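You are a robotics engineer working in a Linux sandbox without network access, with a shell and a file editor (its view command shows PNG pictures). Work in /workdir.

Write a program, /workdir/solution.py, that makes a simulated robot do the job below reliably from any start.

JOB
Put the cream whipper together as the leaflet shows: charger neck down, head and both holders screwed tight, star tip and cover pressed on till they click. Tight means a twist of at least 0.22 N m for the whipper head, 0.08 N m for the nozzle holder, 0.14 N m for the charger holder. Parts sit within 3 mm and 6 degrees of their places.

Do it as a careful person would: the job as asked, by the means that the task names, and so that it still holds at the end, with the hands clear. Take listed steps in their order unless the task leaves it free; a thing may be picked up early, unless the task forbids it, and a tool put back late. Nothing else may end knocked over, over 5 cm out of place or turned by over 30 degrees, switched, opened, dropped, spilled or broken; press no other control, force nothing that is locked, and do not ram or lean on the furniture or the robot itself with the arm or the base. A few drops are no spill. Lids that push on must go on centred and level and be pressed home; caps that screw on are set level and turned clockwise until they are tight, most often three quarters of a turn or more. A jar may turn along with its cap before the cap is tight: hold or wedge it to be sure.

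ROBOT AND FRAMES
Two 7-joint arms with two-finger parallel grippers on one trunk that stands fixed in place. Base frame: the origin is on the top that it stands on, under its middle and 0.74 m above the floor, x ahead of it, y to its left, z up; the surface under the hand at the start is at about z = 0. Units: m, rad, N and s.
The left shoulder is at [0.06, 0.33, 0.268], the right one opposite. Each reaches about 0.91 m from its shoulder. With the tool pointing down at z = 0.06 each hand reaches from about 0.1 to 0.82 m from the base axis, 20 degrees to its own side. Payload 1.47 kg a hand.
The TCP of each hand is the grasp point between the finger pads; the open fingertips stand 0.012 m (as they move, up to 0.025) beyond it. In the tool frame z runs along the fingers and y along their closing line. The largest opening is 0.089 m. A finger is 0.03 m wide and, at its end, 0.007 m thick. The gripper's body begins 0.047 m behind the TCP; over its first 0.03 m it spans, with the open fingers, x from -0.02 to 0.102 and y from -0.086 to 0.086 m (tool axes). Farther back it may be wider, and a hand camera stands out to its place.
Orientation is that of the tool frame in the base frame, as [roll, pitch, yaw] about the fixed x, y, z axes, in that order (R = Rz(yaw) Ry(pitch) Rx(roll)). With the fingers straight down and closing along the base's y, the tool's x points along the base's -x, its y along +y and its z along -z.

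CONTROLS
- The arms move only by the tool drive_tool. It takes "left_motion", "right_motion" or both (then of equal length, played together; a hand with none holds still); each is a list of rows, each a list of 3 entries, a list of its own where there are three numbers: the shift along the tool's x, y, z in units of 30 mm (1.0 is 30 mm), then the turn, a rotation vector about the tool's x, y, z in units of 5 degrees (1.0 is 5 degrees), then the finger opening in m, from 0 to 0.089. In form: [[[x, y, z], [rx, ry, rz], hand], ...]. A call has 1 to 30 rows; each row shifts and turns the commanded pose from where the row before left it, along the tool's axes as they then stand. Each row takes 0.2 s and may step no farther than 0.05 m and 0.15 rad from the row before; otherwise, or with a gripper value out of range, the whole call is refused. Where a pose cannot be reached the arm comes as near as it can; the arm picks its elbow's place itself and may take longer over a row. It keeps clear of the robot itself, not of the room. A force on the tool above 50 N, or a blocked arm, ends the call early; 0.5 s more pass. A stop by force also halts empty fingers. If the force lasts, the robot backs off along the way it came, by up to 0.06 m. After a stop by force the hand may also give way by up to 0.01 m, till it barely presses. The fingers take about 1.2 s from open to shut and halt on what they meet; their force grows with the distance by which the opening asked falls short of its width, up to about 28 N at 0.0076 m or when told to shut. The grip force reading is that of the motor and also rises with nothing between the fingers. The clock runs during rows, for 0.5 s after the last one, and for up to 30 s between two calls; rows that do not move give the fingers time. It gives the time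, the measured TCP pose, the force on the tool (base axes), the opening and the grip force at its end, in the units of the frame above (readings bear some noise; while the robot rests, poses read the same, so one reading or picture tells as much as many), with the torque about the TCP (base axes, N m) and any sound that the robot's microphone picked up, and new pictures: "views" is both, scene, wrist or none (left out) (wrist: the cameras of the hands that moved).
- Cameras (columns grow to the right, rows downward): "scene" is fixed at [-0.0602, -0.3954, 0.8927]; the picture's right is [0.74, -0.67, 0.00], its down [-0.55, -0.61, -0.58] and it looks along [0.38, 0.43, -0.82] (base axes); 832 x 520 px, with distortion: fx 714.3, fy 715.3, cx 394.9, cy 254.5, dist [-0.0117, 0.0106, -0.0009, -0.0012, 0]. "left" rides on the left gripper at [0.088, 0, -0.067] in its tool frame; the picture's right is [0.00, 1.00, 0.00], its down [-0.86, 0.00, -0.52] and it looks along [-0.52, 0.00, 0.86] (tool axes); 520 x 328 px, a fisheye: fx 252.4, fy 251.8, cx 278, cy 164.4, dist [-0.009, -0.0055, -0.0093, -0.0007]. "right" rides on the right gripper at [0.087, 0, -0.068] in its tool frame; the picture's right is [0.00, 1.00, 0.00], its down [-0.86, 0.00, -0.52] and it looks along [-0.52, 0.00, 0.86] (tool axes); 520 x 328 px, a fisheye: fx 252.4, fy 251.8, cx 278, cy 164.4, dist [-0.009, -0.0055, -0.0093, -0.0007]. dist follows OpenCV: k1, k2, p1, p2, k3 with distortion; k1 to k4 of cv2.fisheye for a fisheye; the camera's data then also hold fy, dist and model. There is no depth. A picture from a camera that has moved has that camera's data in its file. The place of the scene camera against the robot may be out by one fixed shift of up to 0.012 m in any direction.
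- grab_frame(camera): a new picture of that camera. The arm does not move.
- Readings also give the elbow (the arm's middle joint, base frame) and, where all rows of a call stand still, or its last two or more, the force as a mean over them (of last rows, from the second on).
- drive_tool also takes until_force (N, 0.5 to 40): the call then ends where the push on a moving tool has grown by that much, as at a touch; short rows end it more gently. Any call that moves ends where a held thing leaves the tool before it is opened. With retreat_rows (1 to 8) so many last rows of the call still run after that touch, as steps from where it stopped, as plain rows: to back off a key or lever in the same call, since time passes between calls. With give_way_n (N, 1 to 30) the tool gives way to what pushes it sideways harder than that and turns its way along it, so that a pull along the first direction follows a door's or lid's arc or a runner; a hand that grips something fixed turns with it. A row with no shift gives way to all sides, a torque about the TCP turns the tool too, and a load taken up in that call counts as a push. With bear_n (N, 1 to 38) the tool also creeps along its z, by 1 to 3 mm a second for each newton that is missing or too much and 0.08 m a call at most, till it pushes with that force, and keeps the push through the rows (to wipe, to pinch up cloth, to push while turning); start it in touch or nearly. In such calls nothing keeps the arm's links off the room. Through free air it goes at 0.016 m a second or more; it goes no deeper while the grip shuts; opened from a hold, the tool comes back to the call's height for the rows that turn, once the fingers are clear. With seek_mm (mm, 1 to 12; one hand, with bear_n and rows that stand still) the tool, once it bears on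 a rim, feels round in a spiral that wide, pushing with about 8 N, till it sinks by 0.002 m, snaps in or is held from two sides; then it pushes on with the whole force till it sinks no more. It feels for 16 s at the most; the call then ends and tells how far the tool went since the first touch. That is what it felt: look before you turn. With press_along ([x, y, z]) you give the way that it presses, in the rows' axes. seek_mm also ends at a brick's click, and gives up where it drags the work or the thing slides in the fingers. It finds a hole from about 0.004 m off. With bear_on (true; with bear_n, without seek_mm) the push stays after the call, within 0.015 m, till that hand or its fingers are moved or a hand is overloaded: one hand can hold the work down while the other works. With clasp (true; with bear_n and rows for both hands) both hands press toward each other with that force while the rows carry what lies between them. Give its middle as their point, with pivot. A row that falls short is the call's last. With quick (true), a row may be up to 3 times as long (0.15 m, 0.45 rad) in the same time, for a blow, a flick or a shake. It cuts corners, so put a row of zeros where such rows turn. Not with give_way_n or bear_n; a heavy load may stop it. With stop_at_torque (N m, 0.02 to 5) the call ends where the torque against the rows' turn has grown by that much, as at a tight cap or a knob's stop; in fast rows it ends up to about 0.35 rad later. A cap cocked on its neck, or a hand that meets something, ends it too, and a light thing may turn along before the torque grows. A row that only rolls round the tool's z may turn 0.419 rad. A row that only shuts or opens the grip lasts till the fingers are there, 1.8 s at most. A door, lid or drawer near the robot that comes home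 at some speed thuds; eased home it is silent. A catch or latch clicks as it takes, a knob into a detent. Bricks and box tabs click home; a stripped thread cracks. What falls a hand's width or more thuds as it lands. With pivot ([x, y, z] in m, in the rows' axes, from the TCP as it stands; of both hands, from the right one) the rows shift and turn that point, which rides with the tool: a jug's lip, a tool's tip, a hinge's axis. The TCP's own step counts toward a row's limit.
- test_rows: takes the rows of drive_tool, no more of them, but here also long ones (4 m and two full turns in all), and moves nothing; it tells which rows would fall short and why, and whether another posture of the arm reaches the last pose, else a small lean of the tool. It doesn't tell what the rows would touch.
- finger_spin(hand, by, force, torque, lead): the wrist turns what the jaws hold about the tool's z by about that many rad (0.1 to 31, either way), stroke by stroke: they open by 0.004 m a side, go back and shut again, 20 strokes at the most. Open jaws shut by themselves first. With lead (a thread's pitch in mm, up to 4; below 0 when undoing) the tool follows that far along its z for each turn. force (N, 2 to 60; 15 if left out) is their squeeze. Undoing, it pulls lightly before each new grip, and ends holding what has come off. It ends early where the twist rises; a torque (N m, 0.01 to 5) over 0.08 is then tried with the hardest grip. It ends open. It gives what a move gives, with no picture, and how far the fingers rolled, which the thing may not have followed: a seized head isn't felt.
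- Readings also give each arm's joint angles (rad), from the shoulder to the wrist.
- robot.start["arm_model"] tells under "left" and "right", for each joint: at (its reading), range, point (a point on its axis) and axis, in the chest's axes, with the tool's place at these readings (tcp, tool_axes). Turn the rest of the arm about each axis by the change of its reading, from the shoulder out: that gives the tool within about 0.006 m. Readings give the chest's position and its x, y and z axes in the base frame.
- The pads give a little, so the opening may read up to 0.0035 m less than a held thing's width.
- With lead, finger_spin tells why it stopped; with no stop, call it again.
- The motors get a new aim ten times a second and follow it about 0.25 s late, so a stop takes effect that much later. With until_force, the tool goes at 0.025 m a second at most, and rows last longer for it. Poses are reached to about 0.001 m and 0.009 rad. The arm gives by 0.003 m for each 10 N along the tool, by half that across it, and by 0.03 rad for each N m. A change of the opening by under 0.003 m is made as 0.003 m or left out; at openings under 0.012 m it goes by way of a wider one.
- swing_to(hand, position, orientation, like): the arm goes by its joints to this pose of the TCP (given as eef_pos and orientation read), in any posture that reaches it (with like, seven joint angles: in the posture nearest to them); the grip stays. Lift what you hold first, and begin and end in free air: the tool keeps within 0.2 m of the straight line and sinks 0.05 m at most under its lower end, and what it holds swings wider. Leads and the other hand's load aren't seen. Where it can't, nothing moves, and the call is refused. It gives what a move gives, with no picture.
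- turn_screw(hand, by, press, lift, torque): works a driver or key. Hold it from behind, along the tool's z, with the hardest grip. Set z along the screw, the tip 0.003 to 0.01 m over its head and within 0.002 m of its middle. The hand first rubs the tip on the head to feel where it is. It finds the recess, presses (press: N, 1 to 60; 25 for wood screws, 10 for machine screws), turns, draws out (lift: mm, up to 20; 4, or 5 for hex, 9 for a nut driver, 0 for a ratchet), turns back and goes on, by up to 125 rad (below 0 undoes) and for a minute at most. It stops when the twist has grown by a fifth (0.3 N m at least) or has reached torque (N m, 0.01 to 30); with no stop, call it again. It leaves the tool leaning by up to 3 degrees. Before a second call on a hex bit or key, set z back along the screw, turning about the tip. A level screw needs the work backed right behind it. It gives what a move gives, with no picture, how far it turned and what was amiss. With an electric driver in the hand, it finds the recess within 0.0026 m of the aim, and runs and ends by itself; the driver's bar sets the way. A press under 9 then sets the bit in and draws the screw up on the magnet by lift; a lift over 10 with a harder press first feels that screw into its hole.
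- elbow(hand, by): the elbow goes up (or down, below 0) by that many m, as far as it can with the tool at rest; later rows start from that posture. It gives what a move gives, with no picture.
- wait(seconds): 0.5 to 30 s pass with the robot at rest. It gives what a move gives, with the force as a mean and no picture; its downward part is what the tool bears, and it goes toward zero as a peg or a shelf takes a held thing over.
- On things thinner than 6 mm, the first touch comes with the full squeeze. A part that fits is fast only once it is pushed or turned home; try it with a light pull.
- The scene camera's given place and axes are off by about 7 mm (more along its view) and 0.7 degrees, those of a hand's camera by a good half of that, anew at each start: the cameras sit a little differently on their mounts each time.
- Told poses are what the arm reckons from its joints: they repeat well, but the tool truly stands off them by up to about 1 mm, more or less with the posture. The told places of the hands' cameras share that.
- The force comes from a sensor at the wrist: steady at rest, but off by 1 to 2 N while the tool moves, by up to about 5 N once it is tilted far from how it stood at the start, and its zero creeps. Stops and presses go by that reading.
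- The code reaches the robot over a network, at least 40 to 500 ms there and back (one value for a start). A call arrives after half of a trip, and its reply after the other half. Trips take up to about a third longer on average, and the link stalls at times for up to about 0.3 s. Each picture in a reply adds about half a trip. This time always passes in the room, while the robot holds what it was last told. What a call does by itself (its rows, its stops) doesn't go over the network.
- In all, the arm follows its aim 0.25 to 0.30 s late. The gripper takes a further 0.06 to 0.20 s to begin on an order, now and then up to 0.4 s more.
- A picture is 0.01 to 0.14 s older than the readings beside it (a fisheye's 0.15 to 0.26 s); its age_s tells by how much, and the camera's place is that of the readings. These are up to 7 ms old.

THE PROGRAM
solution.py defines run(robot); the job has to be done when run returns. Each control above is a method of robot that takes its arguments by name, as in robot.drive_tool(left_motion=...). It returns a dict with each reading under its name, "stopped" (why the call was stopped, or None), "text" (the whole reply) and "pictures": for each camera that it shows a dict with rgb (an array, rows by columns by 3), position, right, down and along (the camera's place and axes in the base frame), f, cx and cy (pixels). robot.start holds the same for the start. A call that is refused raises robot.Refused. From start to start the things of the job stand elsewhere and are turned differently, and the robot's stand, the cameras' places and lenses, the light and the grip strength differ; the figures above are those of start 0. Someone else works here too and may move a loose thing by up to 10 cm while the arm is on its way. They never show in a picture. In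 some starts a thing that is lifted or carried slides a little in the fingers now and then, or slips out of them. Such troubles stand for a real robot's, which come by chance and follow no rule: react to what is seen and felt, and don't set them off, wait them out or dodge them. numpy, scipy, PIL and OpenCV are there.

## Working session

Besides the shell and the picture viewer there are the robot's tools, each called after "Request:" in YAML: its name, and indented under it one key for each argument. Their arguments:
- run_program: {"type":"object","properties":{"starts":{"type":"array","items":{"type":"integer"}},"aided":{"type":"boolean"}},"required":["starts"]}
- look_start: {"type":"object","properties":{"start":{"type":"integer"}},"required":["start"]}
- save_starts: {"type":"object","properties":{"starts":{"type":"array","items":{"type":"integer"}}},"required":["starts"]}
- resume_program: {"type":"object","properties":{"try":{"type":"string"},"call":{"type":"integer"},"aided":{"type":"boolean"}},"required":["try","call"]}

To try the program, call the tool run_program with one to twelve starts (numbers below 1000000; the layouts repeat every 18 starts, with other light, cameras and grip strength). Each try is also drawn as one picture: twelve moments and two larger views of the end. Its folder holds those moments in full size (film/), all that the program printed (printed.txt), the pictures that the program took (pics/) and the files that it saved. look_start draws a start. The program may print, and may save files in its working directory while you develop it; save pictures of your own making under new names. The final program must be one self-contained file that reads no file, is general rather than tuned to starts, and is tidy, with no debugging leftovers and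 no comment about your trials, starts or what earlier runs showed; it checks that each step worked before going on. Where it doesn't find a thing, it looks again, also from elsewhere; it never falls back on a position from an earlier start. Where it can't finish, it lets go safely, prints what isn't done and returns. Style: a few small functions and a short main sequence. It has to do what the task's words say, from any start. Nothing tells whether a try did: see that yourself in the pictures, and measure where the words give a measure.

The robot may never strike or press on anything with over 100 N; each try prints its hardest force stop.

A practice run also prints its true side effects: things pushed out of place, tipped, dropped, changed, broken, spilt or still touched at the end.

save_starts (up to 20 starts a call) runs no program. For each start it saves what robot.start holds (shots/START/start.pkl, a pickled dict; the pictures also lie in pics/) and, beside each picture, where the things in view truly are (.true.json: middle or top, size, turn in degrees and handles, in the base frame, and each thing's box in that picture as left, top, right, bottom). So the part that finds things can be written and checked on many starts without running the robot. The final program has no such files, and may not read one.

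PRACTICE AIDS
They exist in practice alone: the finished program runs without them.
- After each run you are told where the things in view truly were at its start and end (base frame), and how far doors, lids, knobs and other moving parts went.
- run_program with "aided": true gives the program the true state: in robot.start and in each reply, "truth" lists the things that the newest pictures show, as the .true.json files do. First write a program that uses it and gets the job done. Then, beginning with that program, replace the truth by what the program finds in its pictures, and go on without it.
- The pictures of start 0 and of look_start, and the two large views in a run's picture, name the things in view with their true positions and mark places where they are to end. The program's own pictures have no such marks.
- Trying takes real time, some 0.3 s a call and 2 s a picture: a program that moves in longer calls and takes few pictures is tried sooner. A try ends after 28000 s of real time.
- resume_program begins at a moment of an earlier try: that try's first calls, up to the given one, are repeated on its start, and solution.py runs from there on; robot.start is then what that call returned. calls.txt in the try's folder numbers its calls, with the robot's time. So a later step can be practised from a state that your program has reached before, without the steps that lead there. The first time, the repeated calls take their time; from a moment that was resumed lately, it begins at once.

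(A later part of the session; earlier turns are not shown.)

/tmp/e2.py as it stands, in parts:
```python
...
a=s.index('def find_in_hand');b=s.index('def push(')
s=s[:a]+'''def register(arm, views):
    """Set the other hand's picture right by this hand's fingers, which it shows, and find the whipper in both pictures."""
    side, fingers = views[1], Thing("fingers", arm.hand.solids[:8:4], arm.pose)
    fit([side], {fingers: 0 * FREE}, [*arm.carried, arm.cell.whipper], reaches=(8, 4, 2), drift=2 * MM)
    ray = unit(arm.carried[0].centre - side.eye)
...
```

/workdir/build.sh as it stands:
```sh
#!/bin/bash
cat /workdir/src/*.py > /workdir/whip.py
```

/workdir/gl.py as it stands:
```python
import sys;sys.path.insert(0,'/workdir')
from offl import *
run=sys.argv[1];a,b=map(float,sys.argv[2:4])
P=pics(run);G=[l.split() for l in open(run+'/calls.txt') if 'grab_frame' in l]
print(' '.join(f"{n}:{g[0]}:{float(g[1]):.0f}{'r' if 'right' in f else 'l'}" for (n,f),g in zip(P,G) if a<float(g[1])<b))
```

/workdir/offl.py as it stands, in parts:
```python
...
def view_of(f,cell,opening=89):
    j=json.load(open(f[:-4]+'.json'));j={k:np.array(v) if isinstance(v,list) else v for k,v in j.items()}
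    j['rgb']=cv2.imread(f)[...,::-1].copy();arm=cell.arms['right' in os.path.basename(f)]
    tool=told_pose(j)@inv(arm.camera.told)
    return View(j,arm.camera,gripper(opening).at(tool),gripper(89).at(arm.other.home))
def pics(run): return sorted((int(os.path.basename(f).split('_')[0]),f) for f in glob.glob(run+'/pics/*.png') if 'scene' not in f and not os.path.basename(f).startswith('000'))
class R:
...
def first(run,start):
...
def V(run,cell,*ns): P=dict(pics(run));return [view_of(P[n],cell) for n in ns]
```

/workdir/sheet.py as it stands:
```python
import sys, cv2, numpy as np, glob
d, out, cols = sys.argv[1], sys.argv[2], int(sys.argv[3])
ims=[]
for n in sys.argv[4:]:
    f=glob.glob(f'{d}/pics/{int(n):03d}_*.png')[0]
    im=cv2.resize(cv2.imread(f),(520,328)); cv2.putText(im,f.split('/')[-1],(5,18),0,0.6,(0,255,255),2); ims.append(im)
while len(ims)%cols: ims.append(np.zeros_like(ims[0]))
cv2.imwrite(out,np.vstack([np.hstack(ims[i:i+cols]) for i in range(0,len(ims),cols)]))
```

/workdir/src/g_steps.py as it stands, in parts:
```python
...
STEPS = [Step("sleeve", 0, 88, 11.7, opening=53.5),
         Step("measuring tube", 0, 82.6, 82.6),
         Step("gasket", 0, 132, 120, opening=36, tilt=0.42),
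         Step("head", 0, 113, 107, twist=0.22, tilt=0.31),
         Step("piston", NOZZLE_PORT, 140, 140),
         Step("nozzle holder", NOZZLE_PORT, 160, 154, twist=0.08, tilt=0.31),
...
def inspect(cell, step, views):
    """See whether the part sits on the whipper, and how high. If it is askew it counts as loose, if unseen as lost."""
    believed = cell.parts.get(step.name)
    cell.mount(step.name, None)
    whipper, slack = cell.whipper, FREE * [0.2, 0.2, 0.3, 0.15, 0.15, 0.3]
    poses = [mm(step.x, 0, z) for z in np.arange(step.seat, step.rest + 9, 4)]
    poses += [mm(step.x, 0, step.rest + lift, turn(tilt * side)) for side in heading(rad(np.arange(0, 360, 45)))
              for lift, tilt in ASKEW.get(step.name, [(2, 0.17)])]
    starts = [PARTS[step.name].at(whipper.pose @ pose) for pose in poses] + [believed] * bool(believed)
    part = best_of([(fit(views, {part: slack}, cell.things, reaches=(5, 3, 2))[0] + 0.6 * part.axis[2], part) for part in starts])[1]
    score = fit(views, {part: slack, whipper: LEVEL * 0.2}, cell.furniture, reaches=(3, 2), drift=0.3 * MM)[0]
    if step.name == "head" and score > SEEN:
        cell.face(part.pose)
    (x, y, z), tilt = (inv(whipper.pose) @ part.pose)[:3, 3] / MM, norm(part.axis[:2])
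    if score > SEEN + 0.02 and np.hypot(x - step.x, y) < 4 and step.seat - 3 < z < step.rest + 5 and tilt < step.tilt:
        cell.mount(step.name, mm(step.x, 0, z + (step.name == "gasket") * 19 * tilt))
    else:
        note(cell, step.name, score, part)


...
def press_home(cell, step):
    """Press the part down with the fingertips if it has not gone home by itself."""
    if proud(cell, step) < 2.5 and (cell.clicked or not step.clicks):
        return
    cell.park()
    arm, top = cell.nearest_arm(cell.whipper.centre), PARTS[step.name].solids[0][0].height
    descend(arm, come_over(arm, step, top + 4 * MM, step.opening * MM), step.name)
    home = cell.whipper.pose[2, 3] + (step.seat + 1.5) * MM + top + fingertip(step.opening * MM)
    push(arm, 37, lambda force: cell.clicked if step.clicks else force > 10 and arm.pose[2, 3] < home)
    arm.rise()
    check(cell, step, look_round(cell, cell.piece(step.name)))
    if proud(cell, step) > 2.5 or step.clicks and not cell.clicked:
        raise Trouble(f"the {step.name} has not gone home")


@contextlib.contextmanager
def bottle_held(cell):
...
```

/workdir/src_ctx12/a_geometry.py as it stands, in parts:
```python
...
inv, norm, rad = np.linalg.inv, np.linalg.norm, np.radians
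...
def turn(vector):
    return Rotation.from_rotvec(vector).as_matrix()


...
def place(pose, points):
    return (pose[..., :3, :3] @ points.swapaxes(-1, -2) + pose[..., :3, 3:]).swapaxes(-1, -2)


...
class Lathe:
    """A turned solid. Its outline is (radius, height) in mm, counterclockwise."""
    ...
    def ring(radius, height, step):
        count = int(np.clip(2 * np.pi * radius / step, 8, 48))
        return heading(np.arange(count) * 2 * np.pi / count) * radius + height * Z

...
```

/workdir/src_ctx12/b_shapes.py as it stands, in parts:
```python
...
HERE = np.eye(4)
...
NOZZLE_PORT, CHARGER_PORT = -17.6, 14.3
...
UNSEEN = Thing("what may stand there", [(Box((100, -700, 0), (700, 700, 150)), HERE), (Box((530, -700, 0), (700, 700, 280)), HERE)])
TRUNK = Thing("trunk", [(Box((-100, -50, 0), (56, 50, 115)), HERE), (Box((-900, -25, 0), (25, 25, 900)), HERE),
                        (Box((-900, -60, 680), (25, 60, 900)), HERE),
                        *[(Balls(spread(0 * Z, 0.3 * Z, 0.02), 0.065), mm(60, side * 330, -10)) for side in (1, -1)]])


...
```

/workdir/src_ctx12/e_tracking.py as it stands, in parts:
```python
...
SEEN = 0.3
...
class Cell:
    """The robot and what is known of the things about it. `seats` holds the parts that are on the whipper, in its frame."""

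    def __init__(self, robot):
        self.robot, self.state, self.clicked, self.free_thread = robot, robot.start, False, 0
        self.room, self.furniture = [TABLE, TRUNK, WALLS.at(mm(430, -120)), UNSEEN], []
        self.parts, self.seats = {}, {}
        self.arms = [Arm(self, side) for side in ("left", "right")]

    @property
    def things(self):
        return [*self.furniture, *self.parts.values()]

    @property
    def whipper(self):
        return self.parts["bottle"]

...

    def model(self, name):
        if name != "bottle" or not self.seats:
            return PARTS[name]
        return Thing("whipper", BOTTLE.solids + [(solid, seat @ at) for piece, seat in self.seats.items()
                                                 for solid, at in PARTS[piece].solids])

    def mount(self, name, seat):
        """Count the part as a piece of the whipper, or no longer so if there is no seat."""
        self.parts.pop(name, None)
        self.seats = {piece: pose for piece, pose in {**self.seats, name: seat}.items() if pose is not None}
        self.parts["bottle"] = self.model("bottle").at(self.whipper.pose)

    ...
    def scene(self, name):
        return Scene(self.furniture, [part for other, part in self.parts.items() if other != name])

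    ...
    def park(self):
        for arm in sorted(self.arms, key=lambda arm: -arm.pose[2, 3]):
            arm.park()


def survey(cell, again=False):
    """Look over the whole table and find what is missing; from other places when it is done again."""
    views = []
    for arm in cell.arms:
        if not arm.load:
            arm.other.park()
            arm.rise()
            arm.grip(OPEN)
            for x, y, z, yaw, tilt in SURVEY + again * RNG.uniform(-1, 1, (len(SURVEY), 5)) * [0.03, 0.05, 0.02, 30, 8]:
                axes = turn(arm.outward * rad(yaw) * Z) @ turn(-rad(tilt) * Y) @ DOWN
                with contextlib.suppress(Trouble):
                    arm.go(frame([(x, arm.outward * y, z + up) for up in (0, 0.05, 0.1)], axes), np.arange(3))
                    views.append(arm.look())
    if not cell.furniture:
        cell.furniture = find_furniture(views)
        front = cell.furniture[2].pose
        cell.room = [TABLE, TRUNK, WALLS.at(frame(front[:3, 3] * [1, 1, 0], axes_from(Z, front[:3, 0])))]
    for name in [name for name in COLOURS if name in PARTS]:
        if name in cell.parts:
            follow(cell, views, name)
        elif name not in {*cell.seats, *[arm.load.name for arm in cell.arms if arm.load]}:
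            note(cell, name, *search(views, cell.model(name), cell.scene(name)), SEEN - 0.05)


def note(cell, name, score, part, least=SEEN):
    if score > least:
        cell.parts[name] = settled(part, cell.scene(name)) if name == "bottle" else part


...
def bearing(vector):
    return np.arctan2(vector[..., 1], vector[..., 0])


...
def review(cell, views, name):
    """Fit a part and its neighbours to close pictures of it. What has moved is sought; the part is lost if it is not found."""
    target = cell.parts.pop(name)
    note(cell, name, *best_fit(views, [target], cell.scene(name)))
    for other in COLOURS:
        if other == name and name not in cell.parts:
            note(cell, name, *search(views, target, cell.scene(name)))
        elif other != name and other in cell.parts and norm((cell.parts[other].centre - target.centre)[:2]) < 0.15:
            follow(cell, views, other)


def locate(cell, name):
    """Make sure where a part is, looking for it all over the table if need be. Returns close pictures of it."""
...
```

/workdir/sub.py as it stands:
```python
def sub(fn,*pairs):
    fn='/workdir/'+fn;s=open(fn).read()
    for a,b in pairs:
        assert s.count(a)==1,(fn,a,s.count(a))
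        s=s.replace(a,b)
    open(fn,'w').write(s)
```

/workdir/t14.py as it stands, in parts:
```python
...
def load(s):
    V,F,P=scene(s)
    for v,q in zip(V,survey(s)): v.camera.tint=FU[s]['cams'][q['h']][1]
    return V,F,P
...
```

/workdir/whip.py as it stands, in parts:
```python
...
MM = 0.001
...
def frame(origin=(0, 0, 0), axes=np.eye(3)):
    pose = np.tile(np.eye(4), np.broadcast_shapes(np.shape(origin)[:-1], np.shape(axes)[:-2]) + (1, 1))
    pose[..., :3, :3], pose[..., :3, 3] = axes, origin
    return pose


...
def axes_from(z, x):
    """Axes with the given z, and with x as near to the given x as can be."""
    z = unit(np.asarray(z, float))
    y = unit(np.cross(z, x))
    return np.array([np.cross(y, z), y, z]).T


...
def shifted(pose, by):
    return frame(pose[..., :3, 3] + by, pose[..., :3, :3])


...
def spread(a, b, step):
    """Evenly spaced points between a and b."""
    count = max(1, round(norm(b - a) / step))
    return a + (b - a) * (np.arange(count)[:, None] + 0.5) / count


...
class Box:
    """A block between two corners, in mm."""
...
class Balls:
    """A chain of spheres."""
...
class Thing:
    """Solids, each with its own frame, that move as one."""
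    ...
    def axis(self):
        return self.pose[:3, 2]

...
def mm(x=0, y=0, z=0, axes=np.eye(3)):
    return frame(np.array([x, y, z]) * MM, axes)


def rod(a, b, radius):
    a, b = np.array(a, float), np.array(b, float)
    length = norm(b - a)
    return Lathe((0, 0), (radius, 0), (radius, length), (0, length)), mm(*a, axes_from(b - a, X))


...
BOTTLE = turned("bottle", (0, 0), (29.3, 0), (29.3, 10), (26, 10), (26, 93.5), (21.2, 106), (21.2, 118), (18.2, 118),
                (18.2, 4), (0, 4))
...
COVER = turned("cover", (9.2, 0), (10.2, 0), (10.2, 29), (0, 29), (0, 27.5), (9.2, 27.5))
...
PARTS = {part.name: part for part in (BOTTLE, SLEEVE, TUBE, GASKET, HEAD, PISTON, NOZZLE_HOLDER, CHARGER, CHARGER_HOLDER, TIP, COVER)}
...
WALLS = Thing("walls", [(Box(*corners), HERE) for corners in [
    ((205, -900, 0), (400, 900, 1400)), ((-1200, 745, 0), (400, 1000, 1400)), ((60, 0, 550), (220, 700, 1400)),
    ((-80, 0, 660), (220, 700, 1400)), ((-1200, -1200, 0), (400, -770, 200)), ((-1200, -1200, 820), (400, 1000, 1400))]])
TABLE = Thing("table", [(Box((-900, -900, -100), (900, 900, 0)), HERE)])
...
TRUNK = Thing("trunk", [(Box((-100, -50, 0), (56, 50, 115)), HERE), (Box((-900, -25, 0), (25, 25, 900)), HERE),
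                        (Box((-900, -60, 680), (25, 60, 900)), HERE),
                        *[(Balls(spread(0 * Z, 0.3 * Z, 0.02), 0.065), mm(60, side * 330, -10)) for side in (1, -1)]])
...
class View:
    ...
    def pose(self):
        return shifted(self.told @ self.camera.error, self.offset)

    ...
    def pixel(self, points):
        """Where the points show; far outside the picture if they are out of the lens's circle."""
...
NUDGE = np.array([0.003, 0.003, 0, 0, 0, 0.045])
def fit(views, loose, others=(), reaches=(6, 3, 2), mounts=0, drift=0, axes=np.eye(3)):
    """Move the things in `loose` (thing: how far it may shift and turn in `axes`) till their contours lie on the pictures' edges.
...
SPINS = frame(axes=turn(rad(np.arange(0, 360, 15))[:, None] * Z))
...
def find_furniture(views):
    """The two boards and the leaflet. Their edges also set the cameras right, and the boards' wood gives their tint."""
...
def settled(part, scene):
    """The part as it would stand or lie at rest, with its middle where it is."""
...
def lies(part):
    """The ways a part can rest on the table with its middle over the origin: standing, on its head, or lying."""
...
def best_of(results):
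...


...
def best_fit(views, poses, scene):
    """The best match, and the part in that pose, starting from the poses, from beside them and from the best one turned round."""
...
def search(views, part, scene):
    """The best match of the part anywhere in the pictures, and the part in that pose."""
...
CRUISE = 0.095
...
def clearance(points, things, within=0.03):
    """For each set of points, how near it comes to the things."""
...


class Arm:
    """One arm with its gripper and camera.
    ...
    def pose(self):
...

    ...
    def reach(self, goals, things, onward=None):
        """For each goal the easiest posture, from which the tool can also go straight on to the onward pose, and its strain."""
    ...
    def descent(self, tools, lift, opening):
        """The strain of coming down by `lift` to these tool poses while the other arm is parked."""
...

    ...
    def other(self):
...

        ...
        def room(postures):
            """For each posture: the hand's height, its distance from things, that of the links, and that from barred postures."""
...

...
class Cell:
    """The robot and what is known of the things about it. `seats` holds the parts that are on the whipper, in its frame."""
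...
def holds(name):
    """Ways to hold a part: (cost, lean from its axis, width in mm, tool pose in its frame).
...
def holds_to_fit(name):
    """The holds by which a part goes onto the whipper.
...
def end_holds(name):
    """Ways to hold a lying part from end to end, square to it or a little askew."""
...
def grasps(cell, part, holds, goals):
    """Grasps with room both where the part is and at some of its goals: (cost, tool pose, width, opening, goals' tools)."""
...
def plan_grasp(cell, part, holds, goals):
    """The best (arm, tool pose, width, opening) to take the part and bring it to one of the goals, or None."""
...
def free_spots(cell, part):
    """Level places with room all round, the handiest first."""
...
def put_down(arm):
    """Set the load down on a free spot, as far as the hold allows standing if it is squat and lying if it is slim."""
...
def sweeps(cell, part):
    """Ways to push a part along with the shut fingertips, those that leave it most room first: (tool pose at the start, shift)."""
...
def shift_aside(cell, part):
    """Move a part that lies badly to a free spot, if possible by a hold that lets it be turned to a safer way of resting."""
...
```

```bash
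cd /workdir; cp -r src src_ctx13; cat > p1.py <<'E'
from sub import sub
sub('src/e_tracking.py',
('''    """The robot and what is known of the things about it. `seats` holds the parts that are on the whipper, in its frame."""
''','''    """The robot and what is known of the things about it.

    `seats` holds the parts that are on the whipper, in its frame, and `doubts` the seats of a part that may or may not be.
    """
'''),
('''        self.parts, self.seats = {}, {}
''','''        self.parts, self.seats, self.doubts = {}, {}, []
'''),
('''    def model(self, name):
        if name != "bottle" or not self.seats:
            return PARTS[name]
        return Thing("whipper", BOTTLE.solids + [(solid, seat @ at) for piece, seat in self.seats.items()
                                                 for solid, at in PARTS[piece].solids])
''','''    def model(self, name, *more):
        seats = [*self.seats.items(), *more]
        if name != "bottle" or not seats:
            return PARTS[name]
        return Thing("whipper", BOTTLE.solids + [(solid, seat @ at) for piece, seat in seats for solid, at in PARTS[piece].solids])

    def models(self, name):
        """All that the thing may look like."""
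        return [self.model(name), *[self.model(name, doubt) for doubt in self.doubts if name == "bottle"]]
'''),
('''            note(cell, name, *search(views, cell.model(name), cell.scene(name)), SEEN - 0.05)
''','''            seek(cell, views, name, SEEN - 0.05)
'''),
('''        cell.parts[name] = settled(part, cell.scene(name)) if name == "bottle" else part
''','''        cell.parts[name] = cell.model(name).at(settled(part, cell.scene(name)).pose) if name == "bottle" else part


def seek(cell, views, name, least=SEEN):
    note(cell, name, *best_of([search(views, model, cell.scene(name)) for model in cell.models(name)]), least)
'''),
('''    note(cell, name, *best_fit(views, [target], cell.scene(name)))
''','''    note(cell, name, *best_of([best_fit(views, [model.at(target.pose)], cell.scene(name)) for model in cell.models(name)]))
'''),
('''            note(cell, name, *search(views, target, cell.scene(name)))
''','''            seek(cell, views, name)
'''))
sub('src/g_steps.py',
('''    cell.park()
    views = locate(cell, "bottle")
    if arm := cell.loaded_arm:
        arm.chances -= 1
        if arm.chances < 1:
            put_down(arm)
    elif step.name not in cell.parts or cell.parts[step.name].pose[2, 3] > 0.08:
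        inspect(cell, step, views)
''','''    cell.park()
    arm = cell.loaded_arm
    maybe_on = not arm and (step.name not in cell.parts or cell.parts[step.name].pose[2, 3] > 0.08)
    cell.doubts = [(step.name, mm(step.x, 0, z)) for z in {step.rest, step.seat} if maybe_on and step.name not in cell.seats]
    views, cell.doubts = locate(cell, "bottle"), []
    if maybe_on:
        inspect(cell, step, views)
    elif arm:
        arm.chances -= 1
        if arm.chances < 1:
            put_down(arm)
'''),
('''    starts = [PARTS[step.name].at(whipper.pose @ pose) for pose in poses] + [believed] * bool(believed)
''','''    poses += [mm(0, 0, step.rest - 2) @ spin for spin in SPINS if step.name == "head" and not believed]
    starts = [PARTS[step.name].at(whipper.pose @ pose) for pose in poses] + [believed] * bool(believed)
'''))
E
python p1.py && ./build.sh; cat > t55.py <<'E'
import sys;sys.path.insert(0,'/workdir')
from offl import *
import time
run='runs/092_start3019'
def mk():
    c=first(run,3019);c.doubts=[]
    front=c.furniture[2].pose;c.room=[TABLE,TRUNK,WALLS.at(frame(front[:3,3]*[1,1,0],axes_from(Z,front[:3,0])))]
    for s in STEPS[:3]: c.mount(s.name,mm(s.x,0,s.seat))
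    c.parts.pop('head');step=STEPS[3]
    c.doubts=[(step.name, mm(step.x, 0, z)) for z in {step.rest, step.seat}];return c
on=W.note
def note_(cell,name,score,part,least=SEEN): print('note',name,round(score,2),part and (len(part.solids),part.pose[:3,3]*1e3,np.degrees(bearing(part.pose[:3,0])).round()));on(cell,name,score,part,least)
W.note=note_
c=mk();vs=V(run,c,366,369,373);t=time.time()
review(c,vs,'bottle');print(time.time()-t);c.doubts=[]
inspect(c,STEPS[3],vs);print(c.seats.get('head')[2,3],np.degrees(bearing(c.whipper.pose[:3,0])),time.time()-t)
c=mk();c.parts.pop('bottle');vs=V(run,c,*[n for n,f in pics(run) if 380<n<430]);print(len(vs));t=time.time()
seek(c,vs,'bottle',SEEN-0.05);print(time.time()-t)
E
python t55.py > o1.txt 2>&1 &
cat runs/092_start3022/printed.txt | head -12; python gl.py runs/092_start3022 1500 5000 | head -c 1200; wait; cat o1.txt
```

```text
Trouble with the cover: stopped (right hand): the held thing left the tool; the commanded pose is now the measured one.
Trouble with the cover: the cover cannot be grasped where it lies.
Trouble with the cover: the cover cannot be grasped where it lies.
Trouble with the cover: the cover cannot be grasped where it lies.
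Trouble with the cover: the cover cannot be grasped where it lies.
Trouble with the cover: the cover cannot be grasped where it lies.
Trouble with the cover: the cover cannot be grasped where it lies.
Trouble with the cover: the cover cannot be grasped where it lies.
Stopped, since the cover could not be fitted. Still to be fitted: cover.
949:885:1555r 953:888:1559r 957:892:1565r 961:896:1572r 965:900:1578r 970:905:1588r 975:910:1596r 989:924:1623r 991:926:1625l 994:929:1629r 996:931:1630l 999:934:1634r 1001:936:1636l 1021:955:1657r 1023:957:1659l 1033:967:1678r 1056:990:1704r 1059:993:1708r 1063:997:1714r 1067:1001:1720r 1072:1005:1727r 1075:1008:1731r 1086:1019:1782l 1108:1040:1828r 1112:1044:1836r 1115:1047:1840r 1120:1052:1848r 1132:1064:1870r 1136:1068:1875r 1141:1073:1883r 1148:1080:1906l 1151:1083:1910l 1154:1086:1914l 1158:1089:1917l 1161:1092:1921l 1164:1095:1926l 1167:1098:1929l 1170:1101:1932l 1176:1107:1944r 1179:1110:1948r 1182:1113:1951r 1185:1116:1956r 1188:1119:1959r 1192:1123:1965r 1195:1126:1969r 1198:1129:1975r 1202:1133:1980r 1206:1137:1985r 1213:1143:2026r 1217:1147:2031r 1222:1152:2040r 1225:1155:2054r 1229:1159:2058r 1233:1163:2063r 1239:1169:2106r 1243:1173:2111r 1248:1178:2119r 1252:1181:2135r 1256:1185:2139r 1260:1189:2144r 1266:1195:2185r 1270:1199:2190r 1275:1204:2198r 1278:1207:2214r 1282:1211:2218r 1286:1215:2223r 1293:1221:2265r 1297:1225:2270r 1302:1230:2278r 1305:1233:2293r 1309:1237:2298r 1313:1241:2302r 1319:1247:2345r 1323:1251:2350r 1328:1256:2358r 1331:1259:2372r 1336:1263:2377rnote bottle 0.4 (9, array([260. , -41.1,   1.1]), np.float64(-178.0))
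note cover 0.48 (1, array([ 261.7, -191.2,   20.2]), np.float64(-104.0))
22.97734808921814
0.11370770446366606 -178.7010508055433 25.96268582344055
14
note bottle 0.48 (9, array([260.5, -41.1,   1.6]), np.float64(173.0))
127.2310938835144
```

```bash
cd /workdir; python sheet.py runs/092_start3022 v/a.png 3 1213 1217 1222 1225 1229 1233; cat > t56.py <<'E'
import sys;sys.path.insert(0,'/workdir')
from offl import *
run='runs/092_start3022';c=first(run,3022)
E
timeout 500 python t56.py
```

```text
sleeve 0.62 [158.1 118.3  32.4] [-0. -0.  1.]
gasket 0.59 [327.6 206.2  20.7] [0. 0. 1.]
charger 0.44 [ 401.4 -314.3   41.4] [-0.  0.  1.]
star tip 0.5 [ 321.7 -265.8   17.5] [ 1.  -0.1 -0.1]
charger holder 0.68 [280.8 -82.   15. ] [1.  0.1 0. ]
bottle 0.5 [226.  -50.1  59.9] [-0.  0.  1.]
piston 0.52 [ 372.7 -182.7   27.5] [-0.  0.  1.]
head 0.42 [373.6  83.4  37.9] [ 0. -0.  1.]
measuring tube 0.48 [155.5 268.2  34.1] [-0.  0.  1.]
cover 0.72 [ 403.8 -214.2   19.8] [ 0.1 -1.  -0. ]
nozzle holder 0.23 [ 244.6 -195.2   20.9] [ 1.  -0.2  0. ]
```

View /workdir/v/a.png

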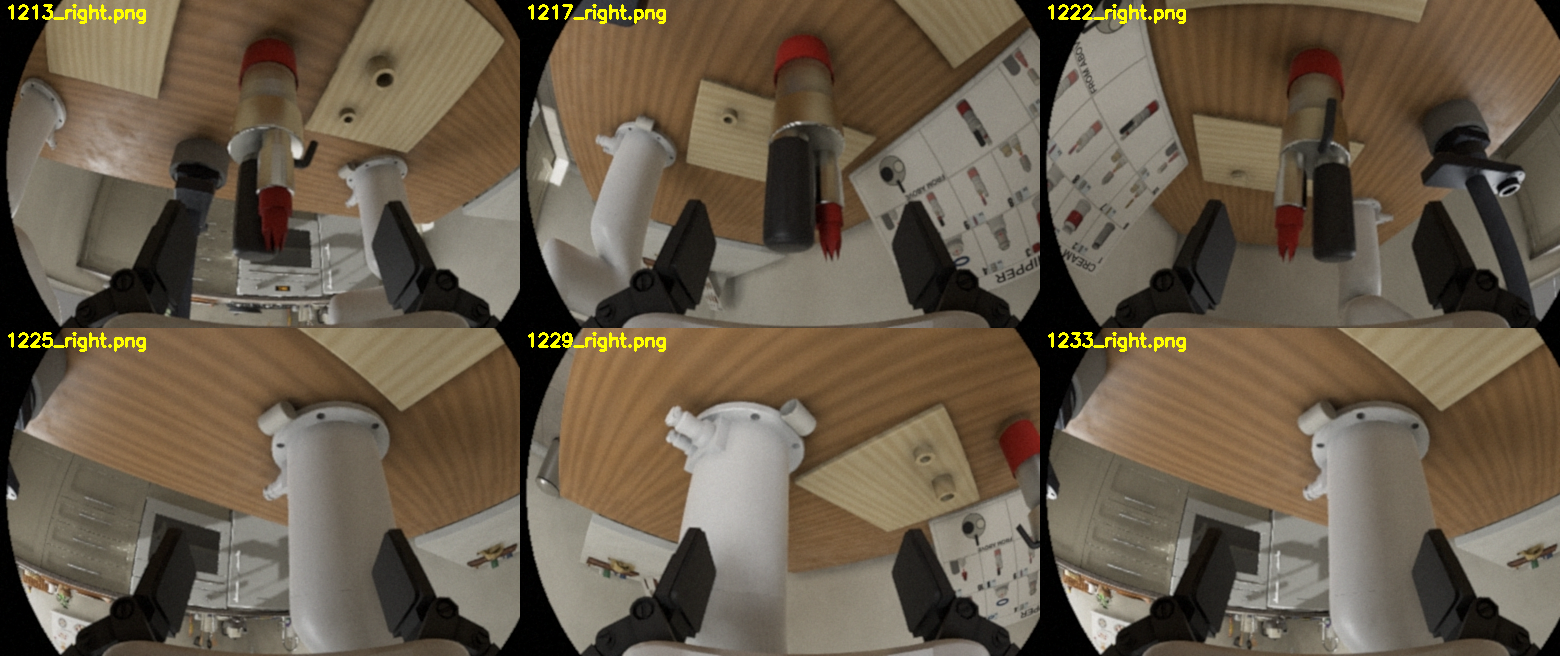

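```bash
cd /workdir; cat > t56.py <<'E'
import sys;sys.path.insert(0,'/workdir')
from offl import *
import time
run='runs/092_start3022';c=first(run,3022);c.doubts=[]
front=c.furniture[2].pose;c.room=[TABLE,TRUNK,WALLS.at(frame(front[:3,3]*[1,1,0],axes_from(Z,front[:3,0])))]
vs=V(run,c,1225,1229,1233)
print([a.points[0] for a in c.arms])
for nm,mk,rs in [('flange',lambda r:rod((0,0,0),(0,0,8),r),range(56,72,2)),('flangeh',lambda r:rod((0,0,0),(0,0,r),64),range(4,18,2)),('col',lambda r:rod((0,0,30),(0,0,140),r),range(40,54,1))]:
    print(nm,[(r,round(float(fit(vs,{Thing('x',[mk(r)]).at(mm(60,-330)):NUDGE*0.3},reaches=(3,2))[0]),2)) for r in rs])
for s in STEPS[:9]: c.mount(s.name,mm(s.x,0,s.seat))
s,p=best_fit(vs,[COVER.at(mm(60,-255,10,turn(a*Z)@turn(np.pi/2*Y))@frame(-COVER.middle)) for a in rad([0,45,90,135])],c.scene('cover'));print(s,p.centre*1e3,p.axis*100)
c.parts['cover']=p
pickle.dump(c,open('c3022.pkl','wb'))
ims=[]
for v in vs[:2]:
    im=cv2.resize(v.lens['rgb'][...,::-1].copy(),None,fx=2,fy=2)
    for z in (0.008,0.04,0.08,0.12,0.16,0.2,0.24):
        for r,col in((0.065,(0,0,255)),(0.048,(0,255,0))):
            for q in v.pixel(place(mm(60,-330),Lathe.ring(r,z,0.004))): cv2.circle(im,(int(q[0]*2),int(q[1]*2)),1,col,-1)
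    ims.append(im[:,200:900])
cv2.imwrite('v/a.png',np.hstack(ims))
E
timeout 500 python t56.py; sed -n '/^class Balls/,/^class Thing/p' src/a_geometry.py; sed -n '/^class Thing/,$p' src/a_geometry.py
```

```text
[array([0.1, 0.3, 0.3]), array([ 0.1, -0.3,  0.3])]
flange [(56, 0.12), (58, 0.17), (60, 0.22), (62, 0.24), (64, 0.36), (66, 0.23), (68, 0.18), (70, 0.15)]
flangeh [(4, 0.24), (6, 0.21), (8, 0.36), (10, 0.37), (12, 0.3), (14, 0.23), (16, 0.25)]
col [(40, 0.03), (41, 0.04), (42, 0.04), (43, 0.04), (44, 0.27), (45, 0.27), (46, 0.3), (47, 0.34), (48, 0.48), (49, 0.32), (50, 0.22), (51, 0.24), (52, 0.15), (53, 0.04)]
0.5785435733738581 [  59.8 -255.9   10.1] [99.6 -8.6  1.8]
class Balls:
    """A chain of spheres."""

    def __init__(self, centres, radius):
        self.centres, self.radius = centres, radius
        self.surface = np.vstack([centres + radius * side for side in (X, Y, Z, -X, -Y, -Z)])

    def gap(self, points):
        return norm(points[..., None, :] - self.centres, axis=-1).min(-1) - self.radius


class Thing:
class Thing:
    """Solids, each with its own frame, that move as one."""

    def __init__(self, name, solids, pose=np.eye(4)):
        self.name, self.solids, self.pose = name, solids, pose
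        self.surface = np.vstack([place(at, solid.surface) for solid, at in solids])
        self.corners = [place(at, grid(*zip(solid.surface.min(0) - 2 * MM, solid.surface.max(0) + 2 * MM)).reshape(-1, 3))
                        for solid, at in solids]
        self.middle = (self.surface.min(0) + self.surface.max(0)) / 2
        self.size = norm(self.surface - self.middle, axis=1).max() + 3 * MM

    def at(self, pose):
        other = copy.copy(self)
        other.pose = pose
        return other

    @property
    def centre(self):
        return self.pose[:3, :3] @ self.middle + self.pose[:3, 3]

    @property
    def axis(self):
        return self.pose[:3, 2]

    def gap(self, points, within=0.03):
        """How far the points lie from the thing; far ones count as `within`."""
        flat = points.reshape(-1, 3).T
        gaps = np.full(flat.shape[1], float(within))
        for (solid, at), corners in zip(self.solids, self.corners):
            box, near = place(self.pose, corners), np.ones(len(gaps), bool)
            for values, low, high in zip(flat, box.min(0) - within, box.max(0) + within):
                near &= (low < values) & (values < high)
            if near.any():
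                gaps[near] = np.minimum(gaps[near], solid.gap(place(inv(self.pose @ at), flat.T[near])))
        return gaps.reshape(points.shape[:-1])

    def contour(self, eye):
        points, tangents = [], []
        for solid, at in self.solids:
            pose = self.pose @ at
            p, t = solid.contour((eye - pose[:3, 3]) @ pose[:3, :3])
            points.append(place(pose, p))
            tangents.append(t @ pose[:3, :3].T)
        return np.vstack(points), np.vstack(tangents)
```

View /workdir/v/a.png

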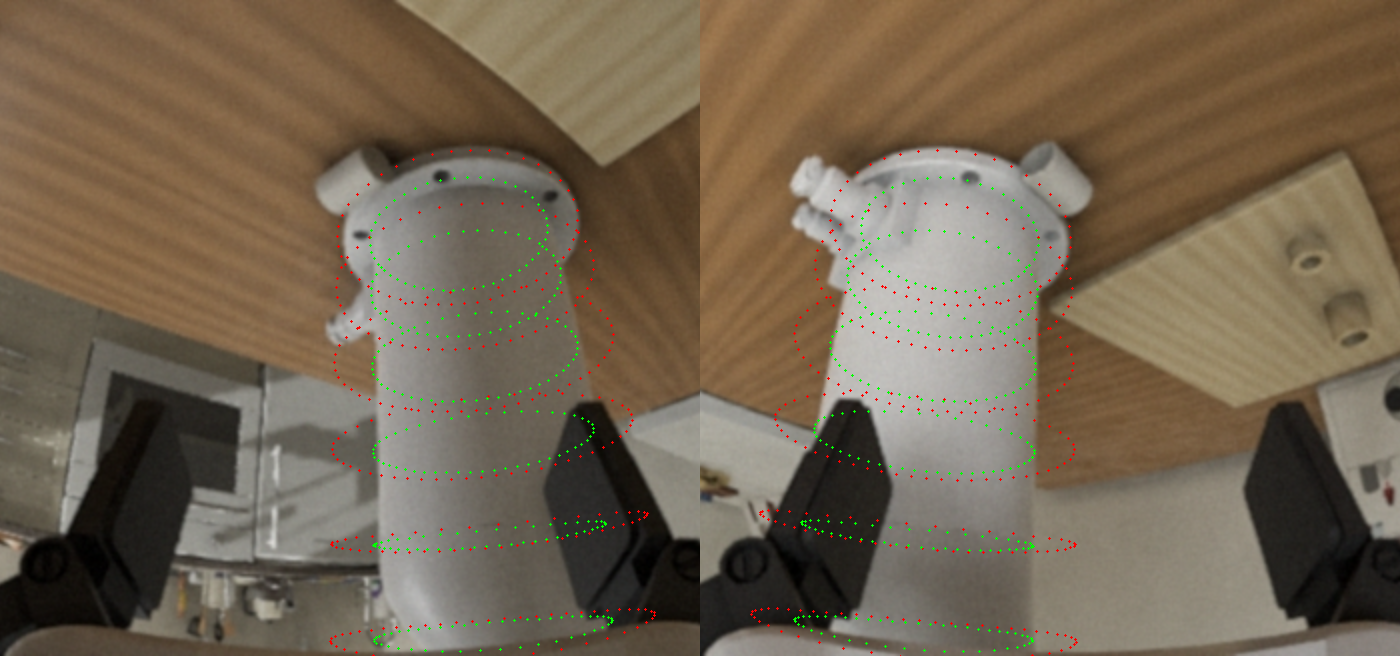

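```bash
cd /workdir; cat > p2.py <<'E'
from sub import sub
sub('src/b_shapes.py',
('''TRUNK = Thing("trunk", [(Box((-100, -50, 0), (56, 50, 115)), HERE), (Box((-900, -25, 0), (25, 25, 900)), HERE),
                        (Box((-900, -60, 680), (25, 60, 900)), HERE),
                        *[(Balls(spread(0 * Z, 0.3 * Z, 0.02), 0.065), mm(60, side * 330, -10)) for side in (1, -1)]])
''','''# An arm's foot: flange, column, shoulder and plugs.
FOOT = [Lathe((0, 0), (64, 0), (64, 10), (0, 10)), Balls(spread(0 * Z, 0.2 * Z, 0.02), 0.051),
        Balls(spread(0.23 * Z, 0.29 * Z, 0.02), 0.065), Box((-100, -25, 10), (0, 25, 85))]
TRUNK = Thing("trunk", [(Box((-100, -50, 0), (56, 50, 115)), HERE), (Box((-900, -25, 0), (25, 25, 900)), HERE),
                        (Box((-900, -60, 680), (25, 60, 900)), HERE),
                        *[(solid, mm(60, side * 330)) for solid in FOOT for side in (1, -1)]])
'''))
E
python p2.py; ./build.sh; cat > t57.py <<'E'
import sys;sys.path.insert(0,'/workdir')
from offl import *
import time
c=pickle.load(open('c3022.pkl','rb'));c.room[1]=TRUNK
part=c.parts['cover'];t=time.time()
goals=c.whipper.pose@mm(NOZZLE_PORT,0,197.5)@SPINS
print('fit',plan_grasp(c,part,holds_to_fit('cover'),goals),time.time()-t)
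spots=frame(free_spots(c,part)[:1]+3*MM*Z);print(spots[0,:3,3]*1e3)
way=min(lies(part),key=lambda way:abs(way.axis[2]))
goals=np.vstack([spots@SPINS@way.pose@roll for roll in SPINS[::12]])
opts=[o for l,m in grasps(c,part,holds('cover')+end_holds('cover'),goals) for o in m];print(len(opts),time.time()-t)
if opts:
    tools=np.array([o[1] for o in opts])[:200]
    print(np.unique(np.round(tools[:,:3,2],1),axis=0))
    for a in c.arms: print(a.side,np.sort(a.descent(tools,CRUISE,opts[0][3]))[:8],np.sort(a.reach(tools,[*c.room,*c.things,a.other.parked])[1])[:5])
for starts,way in sweeps(c,part):
    print(way*1e3,len(starts),[ (a.descent(starts,CRUISE,0).min(),a.descent(shifted(starts,way),0.03,0).min()) for a in c.arms],time.time()-t)
E
timeout 500 python t57.py
```

```text
fit None 14.115114212036133
[ 200. -240.   12.]
28 63.61333084106445
[[-0.2 -0.7 -0.7]
 [-0.  -0.7 -0.7]
 [-0.  -0.5 -0.9]
 [ 0.1 -0.7 -0.7]
 [ 0.1 -0.5 -0.9]]
left [inf inf inf inf inf inf inf inf] [1.8 1.8 2.  2.  inf]
right [1.2 1.2 1.3 1.3 1.3 1.3 1.3 1.3] [1.2 1.2 1.3 1.3 1.3]
[60.  0.  0.] 16 [(np.float64(inf), np.float64(1.1431091474567596)), (np.float64(1.7679739526125595), np.float64(1.0150051122022925))] 65.02694463729858
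[58.  15.5  0. ] 9 [(np.float64(inf), np.float64(2.1395042799673525)), (np.float64(1.9116712467310386), np.float64(1.7088332454349051))] 65.7879285812378
[-58.   15.5   0. ] 6 [(np.float64(inf), np.float64(inf)), (np.float64(2.3272867192891784), np.float64(1.6577022307702853))] 68.96322751045227
```

```bash
cd /workdir; cat > t58.py <<'E'
import sys;sys.path.insert(0,'/workdir')
from offl import *
import time
from multiprocessing import Pool
def one(a):
    name,x,y,yaw=a
    c=pickle.load(open('c3022.pkl','rb'));c.room[1]=TRUNK;c.parts.pop('cover');part=PARTS[name]
    if name!='cover': c.mount(name,None)
    part=settled(part.at(mm(x,y,0,turn(rad(yaw)*Z)@turn(np.pi/2*Y))@frame(-part.middle)),c.scene(name));c.parts[name]=part
    t=time.time();s=f'{a} gap{clearance(place(part.pose,part.surface),[TRUNK])*1e3:.0f}'
    got={}
    def pick(part,arm,tool,w,o): got.update(arm=arm.side,tool=tool,w=w)
    W.put_down=lambda x:'shift';W.pick=pick
    W.come_above=lambda arm,tool,o:got.update(arm=arm.side,tool=tool);W.descend=lambda *a:None
    def line(arm,goal,**k): got['end']=goal;raise StopIteration
    W.Arm.line=line
    try:
        if shift_aside(c,part)=='shift': return s+f" shift {got['arm']} w{got['w']:.0f} z{got['tool'][:3,2]} {time.time()-t:.0f}s"
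    except Trouble: return s+f' NONE {time.time()-t:.0f}s'
    except StopIteration: pass
    return s+f" sweep {got['arm']} {(got['end']-got['tool'])[:3,3]*1e3} {time.time()-t:.0f}s"
if __name__=='__main__':
    A=[('cover',60,-255.5,-5),('star tip',135,-330,90),('cover',67,10,90),('charger',113,277,45)]
    with Pool(2) as p:
        for r in p.imap(one,A): print(r,flush=True)
E
timeout 280 python t58.py; cp whip.py solution.py; cp whip.py whip_v4.py; python -m pyflakes solution.py 2>&1 | head; awk 'length>140' solution.py | wc -l
```

```text
('cover', 60, -255.5, -5) gap0 sweep right [58.  15.5  0. ] 52s
('star tip', 135, -330, 90) gap2 NONE 14s
('cover', 67, 10, 90) gap1 NONE 52s
('charger', 113, 277, 45) gap2 sweep left [52. 30.  0.] 54s
python3.13: No module named pyflakes
2
```

```bash
cd /workdir; cat > t59.py <<'E'
import sys;sys.path.insert(0,'/workdir')
from offl import *
import time
from multiprocessing import Pool
def one(a):
    name,x,y,yaw=a
    c=pickle.load(open('c3022.pkl','rb'));c.room[1]=TRUNK;c.parts.pop('cover');part=PARTS[name]
    if name!='cover': c.mount(name,None)
    part=settled(part.at(mm(x,y,0,turn(rad(yaw)*Z)@turn(np.pi/2*Y))@frame(-part.middle)),c.scene(name));c.parts[name]=part
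    s=f'{a} gaps {[(t.name,round(float(clearance(place(part.pose,part.surface),[t],0.1))*1e3)) for t in [TRUNK,*c.furniture[:2],c.whipper]]}\n'
    for starts,way in sweeps(c,part):
        s+=f"{way*1e3} {len(starts)} {[(round(float(a.descent(starts,CRUISE,0).min()),1),round(float(a.descent(shifted(starts,way),0.03,0).min()),1)) for a in c.arms]}\n"
    goals=c.whipper.pose@mm(NOZZLE_PORT,0,197.5)@SPINS
    s+=f"fit {plan_grasp(c,part,holds_to_fit(name),goals) is not None}"
    return s
if __name__=='__main__':
    A=[('star tip',135,-330,90),('cover',67,10,90)]
    with Pool(2) as p:
        for r in p.imap(one,A): print(r,flush=True)
E
timeout 280 python t59.py; awk 'length>140' solution.py; python sheet.py runs/092_start3022 v/a.png 2 1148 1176 1179 1151
```

```text
('star tip', 135, -330, 90) gaps [('trunk', 2), ('left board', 100), ('right board', 1), ('whipper', 100)]
fit False
('cover', 67, 10, 90) gaps [('trunk', 1), ('left board', 70), ('right board', 100), ('whipper', 100)]
[ -0. -60.   0.] 2 [(inf, inf), (inf, inf)]
fit False
        yield [part.at(shifted(ways[k].pose, spots[k])) for k in dict.fromkeys([*ranks[:2], *ranks[lying[ranks]][:4], *ranks[standing[ranks]][:1]])]
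                and room_for(shifted(end, 3 * MM * Z)[None], width, 16, others[1:])[0] > 0.5 * MM and arm.descent(end[None], 0.03, opening)[0] < 3):
```

View /workdir/v/a.png

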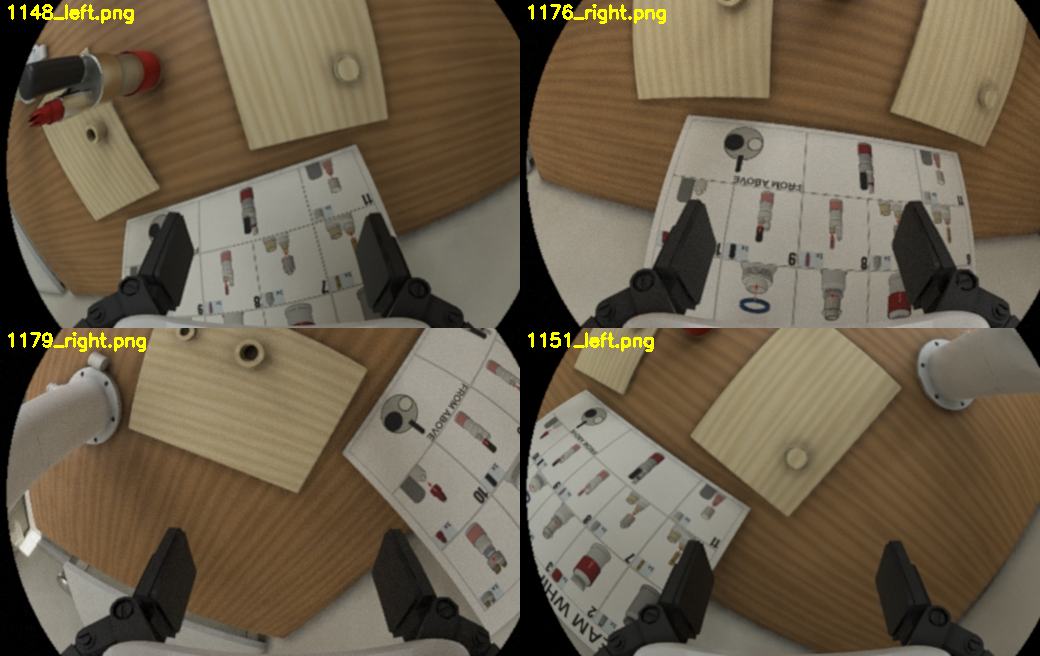

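```bash
cd /workdir; cat > p3.py <<'E'
from sub import sub
sub('src/cc_search.py',('''        yield [part.at(shifted(ways[k].pose, spots[k])) for k in dict.fromkeys([*ranks[:2], *ranks[lying[ranks]][:4], *ranks[standing[ranks]][:1]])]
''','''        likeliest = dict.fromkeys([*ranks[:2], *ranks[lying[ranks]][:4], *ranks[standing[ranks]][:1]])
        yield [part.at(shifted(ways[k].pose, spots[k])) for k in likeliest]
'''))
sub('src/f_handling.py',('''others[1:])[0] > 0.5 * MM and arm.descent(end[None], 0.03, opening)[0] < 3):''','''others[1:])[0] > 0.5 * MM
                and arm.descent(end[None], 0.03, opening)[0] < 3):'''))
E
python p3.py; ./build.sh; cp whip.py solution.py; cp whip.py whip_v4.py; diff whip_v3.py solution.py | grep '^[<>]' | cut -c1-150; timeout 200 python - <<'E'
import sys;sys.path.insert(0,'/workdir')
from offl import *
run='runs/092_start3022';c=Cell(R(3022));vs=[view_of(f,c) for n,f in pics(run)[:16]];c.furniture=find_furniture(vs)
for n in ('sleeve','bottle'): seek(c,vs,n,SEEN-0.05);print(n,c.parts[n].centre*1e3)
review(c,vs,'bottle');print(c.whipper.centre*1e3,c.whipper.name)
E
```

```text
> # An arm's foot: flange, column, shoulder and plugs.
> FOOT = [Lathe((0, 0), (64, 0), (64, 10), (0, 10)), Balls(spread(0 * Z, 0.2 * Z, 0.02), 0.051),
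>         Balls(spread(0.23 * Z, 0.29 * Z, 0.02), 0.065), Box((-100, -25, 10), (0, 25, 85))]
<                         *[(Balls(spread(0 * Z, 0.3 * Z, 0.02), 0.065), mm(60, side * 330, -10)) for side in (1, -1)]])
>                         *[(solid, mm(60, side * 330)) for solid in FOOT for side in (1, -1)]])
<         yield [part.at(shifted(ways[k].pose, spots[k])) for k in dict.fromkeys([*ranks[:2], *ranks[lying[ranks]][:4], *ranks[standing[ranks]][:1]])]
>         likeliest = dict.fromkeys([*ranks[:2], *ranks[lying[ranks]][:4], *ranks[standing[ranks]][:1]])
>         yield [part.at(shifted(ways[k].pose, spots[k])) for k in likeliest]
<     """The robot and what is known of the things about it. `seats` holds the parts that are on the whipper, in its frame."""
>     """The robot and what is known of the things about it.
> 
>     `seats` holds the parts that are on the whipper, in its frame, and `doubts` the seats of a part that may or may not be.
>     """
<         self.parts, self.seats = {}, {}
>         self.parts, self.seats, self.doubts = {}, {}, []
<     def model(self, name):
<         if name != "bottle" or not self.seats:
>     def model(self, name, *more):
>         seats = [*self.seats.items(), *more]
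>         if name != "bottle" or not seats:
<         return Thing("whipper", BOTTLE.solids + [(solid, seat @ at) for piece, seat in self.seats.items()
<                                                  for solid, at in PARTS[piece].solids])
>         return Thing("whipper", BOTTLE.solids + [(solid, seat @ at) for piece, seat in seats for solid, at in PARTS[piece].solids])
> 
>     def models(self, name):
>         """All that the thing may look like."""
>         return [self.model(name), *[self.model(name, doubt) for doubt in self.doubts if name == "bottle"]]
<             note(cell, name, *search(views, cell.model(name), cell.scene(name)), SEEN - 0.05)
>             seek(cell, views, name, SEEN - 0.05)
<         cell.parts[name] = settled(part, cell.scene(name)) if name == "bottle" else part
>         cell.parts[name] = cell.model(name).at(settled(part, cell.scene(name)).pose) if name == "bottle" else part
> 
> 
> def seek(cell, views, name, least=SEEN):
>     note(cell, name, *best_of([search(views, model, cell.scene(name)) for model in cell.models(name)]), least)
<     note(cell, name, *best_fit(views, [target], cell.scene(name)))
>     note(cell, name, *best_of([best_fit(views, [model.at(target.pose)], cell.scene(name)) for model in cell.models(name)]))
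<             note(cell, name, *search(views, target, cell.scene(name)))
>             seek(cell, views, name)
<                 and room_for(shifted(end, 3 * MM * Z)[None], width, 16, others[1:])[0] > 0.5 * MM and arm.descent(end[None], 0.03, opening)[0] < 3):
>                 and room_for(shifted(end, 3 * MM * Z)[None], width, 16, others[1:])[0] > 0.5 * MM
>                 and arm.descent(end[None], 0.03, opening)[0] < 3):
>     poses += [mm(0, 0, step.rest - 2) @ spin for spin in SPINS if step.name == "head" and not believed]
<     views = locate(cell, "bottle")
<     if arm := cell.loaded_arm:
>     arm = cell.loaded_arm
>     maybe_on = not arm and (step.name not in cell.parts or cell.parts[step.name].pose[2, 3] > 0.08)
>     cell.doubts = [(step.name, mm(step.x, 0, z)) for z in {step.rest, step.seat} if maybe_on and step.name not in cell.seats]
>     views, cell.doubts = locate(cell, "bottle"), []
>     if maybe_on:
>         inspect(cell, step, views)
>     elif arm:
<     elif step.name not in cell.parts or cell.parts[step.name].pose[2, 3] > 0.08:
<         inspect(cell, step, views)
sleeve [158.1 118.3  32.4]
bottle [226.  -50.1  59. ]
[226.1 -50.1  59. ] bottle
```

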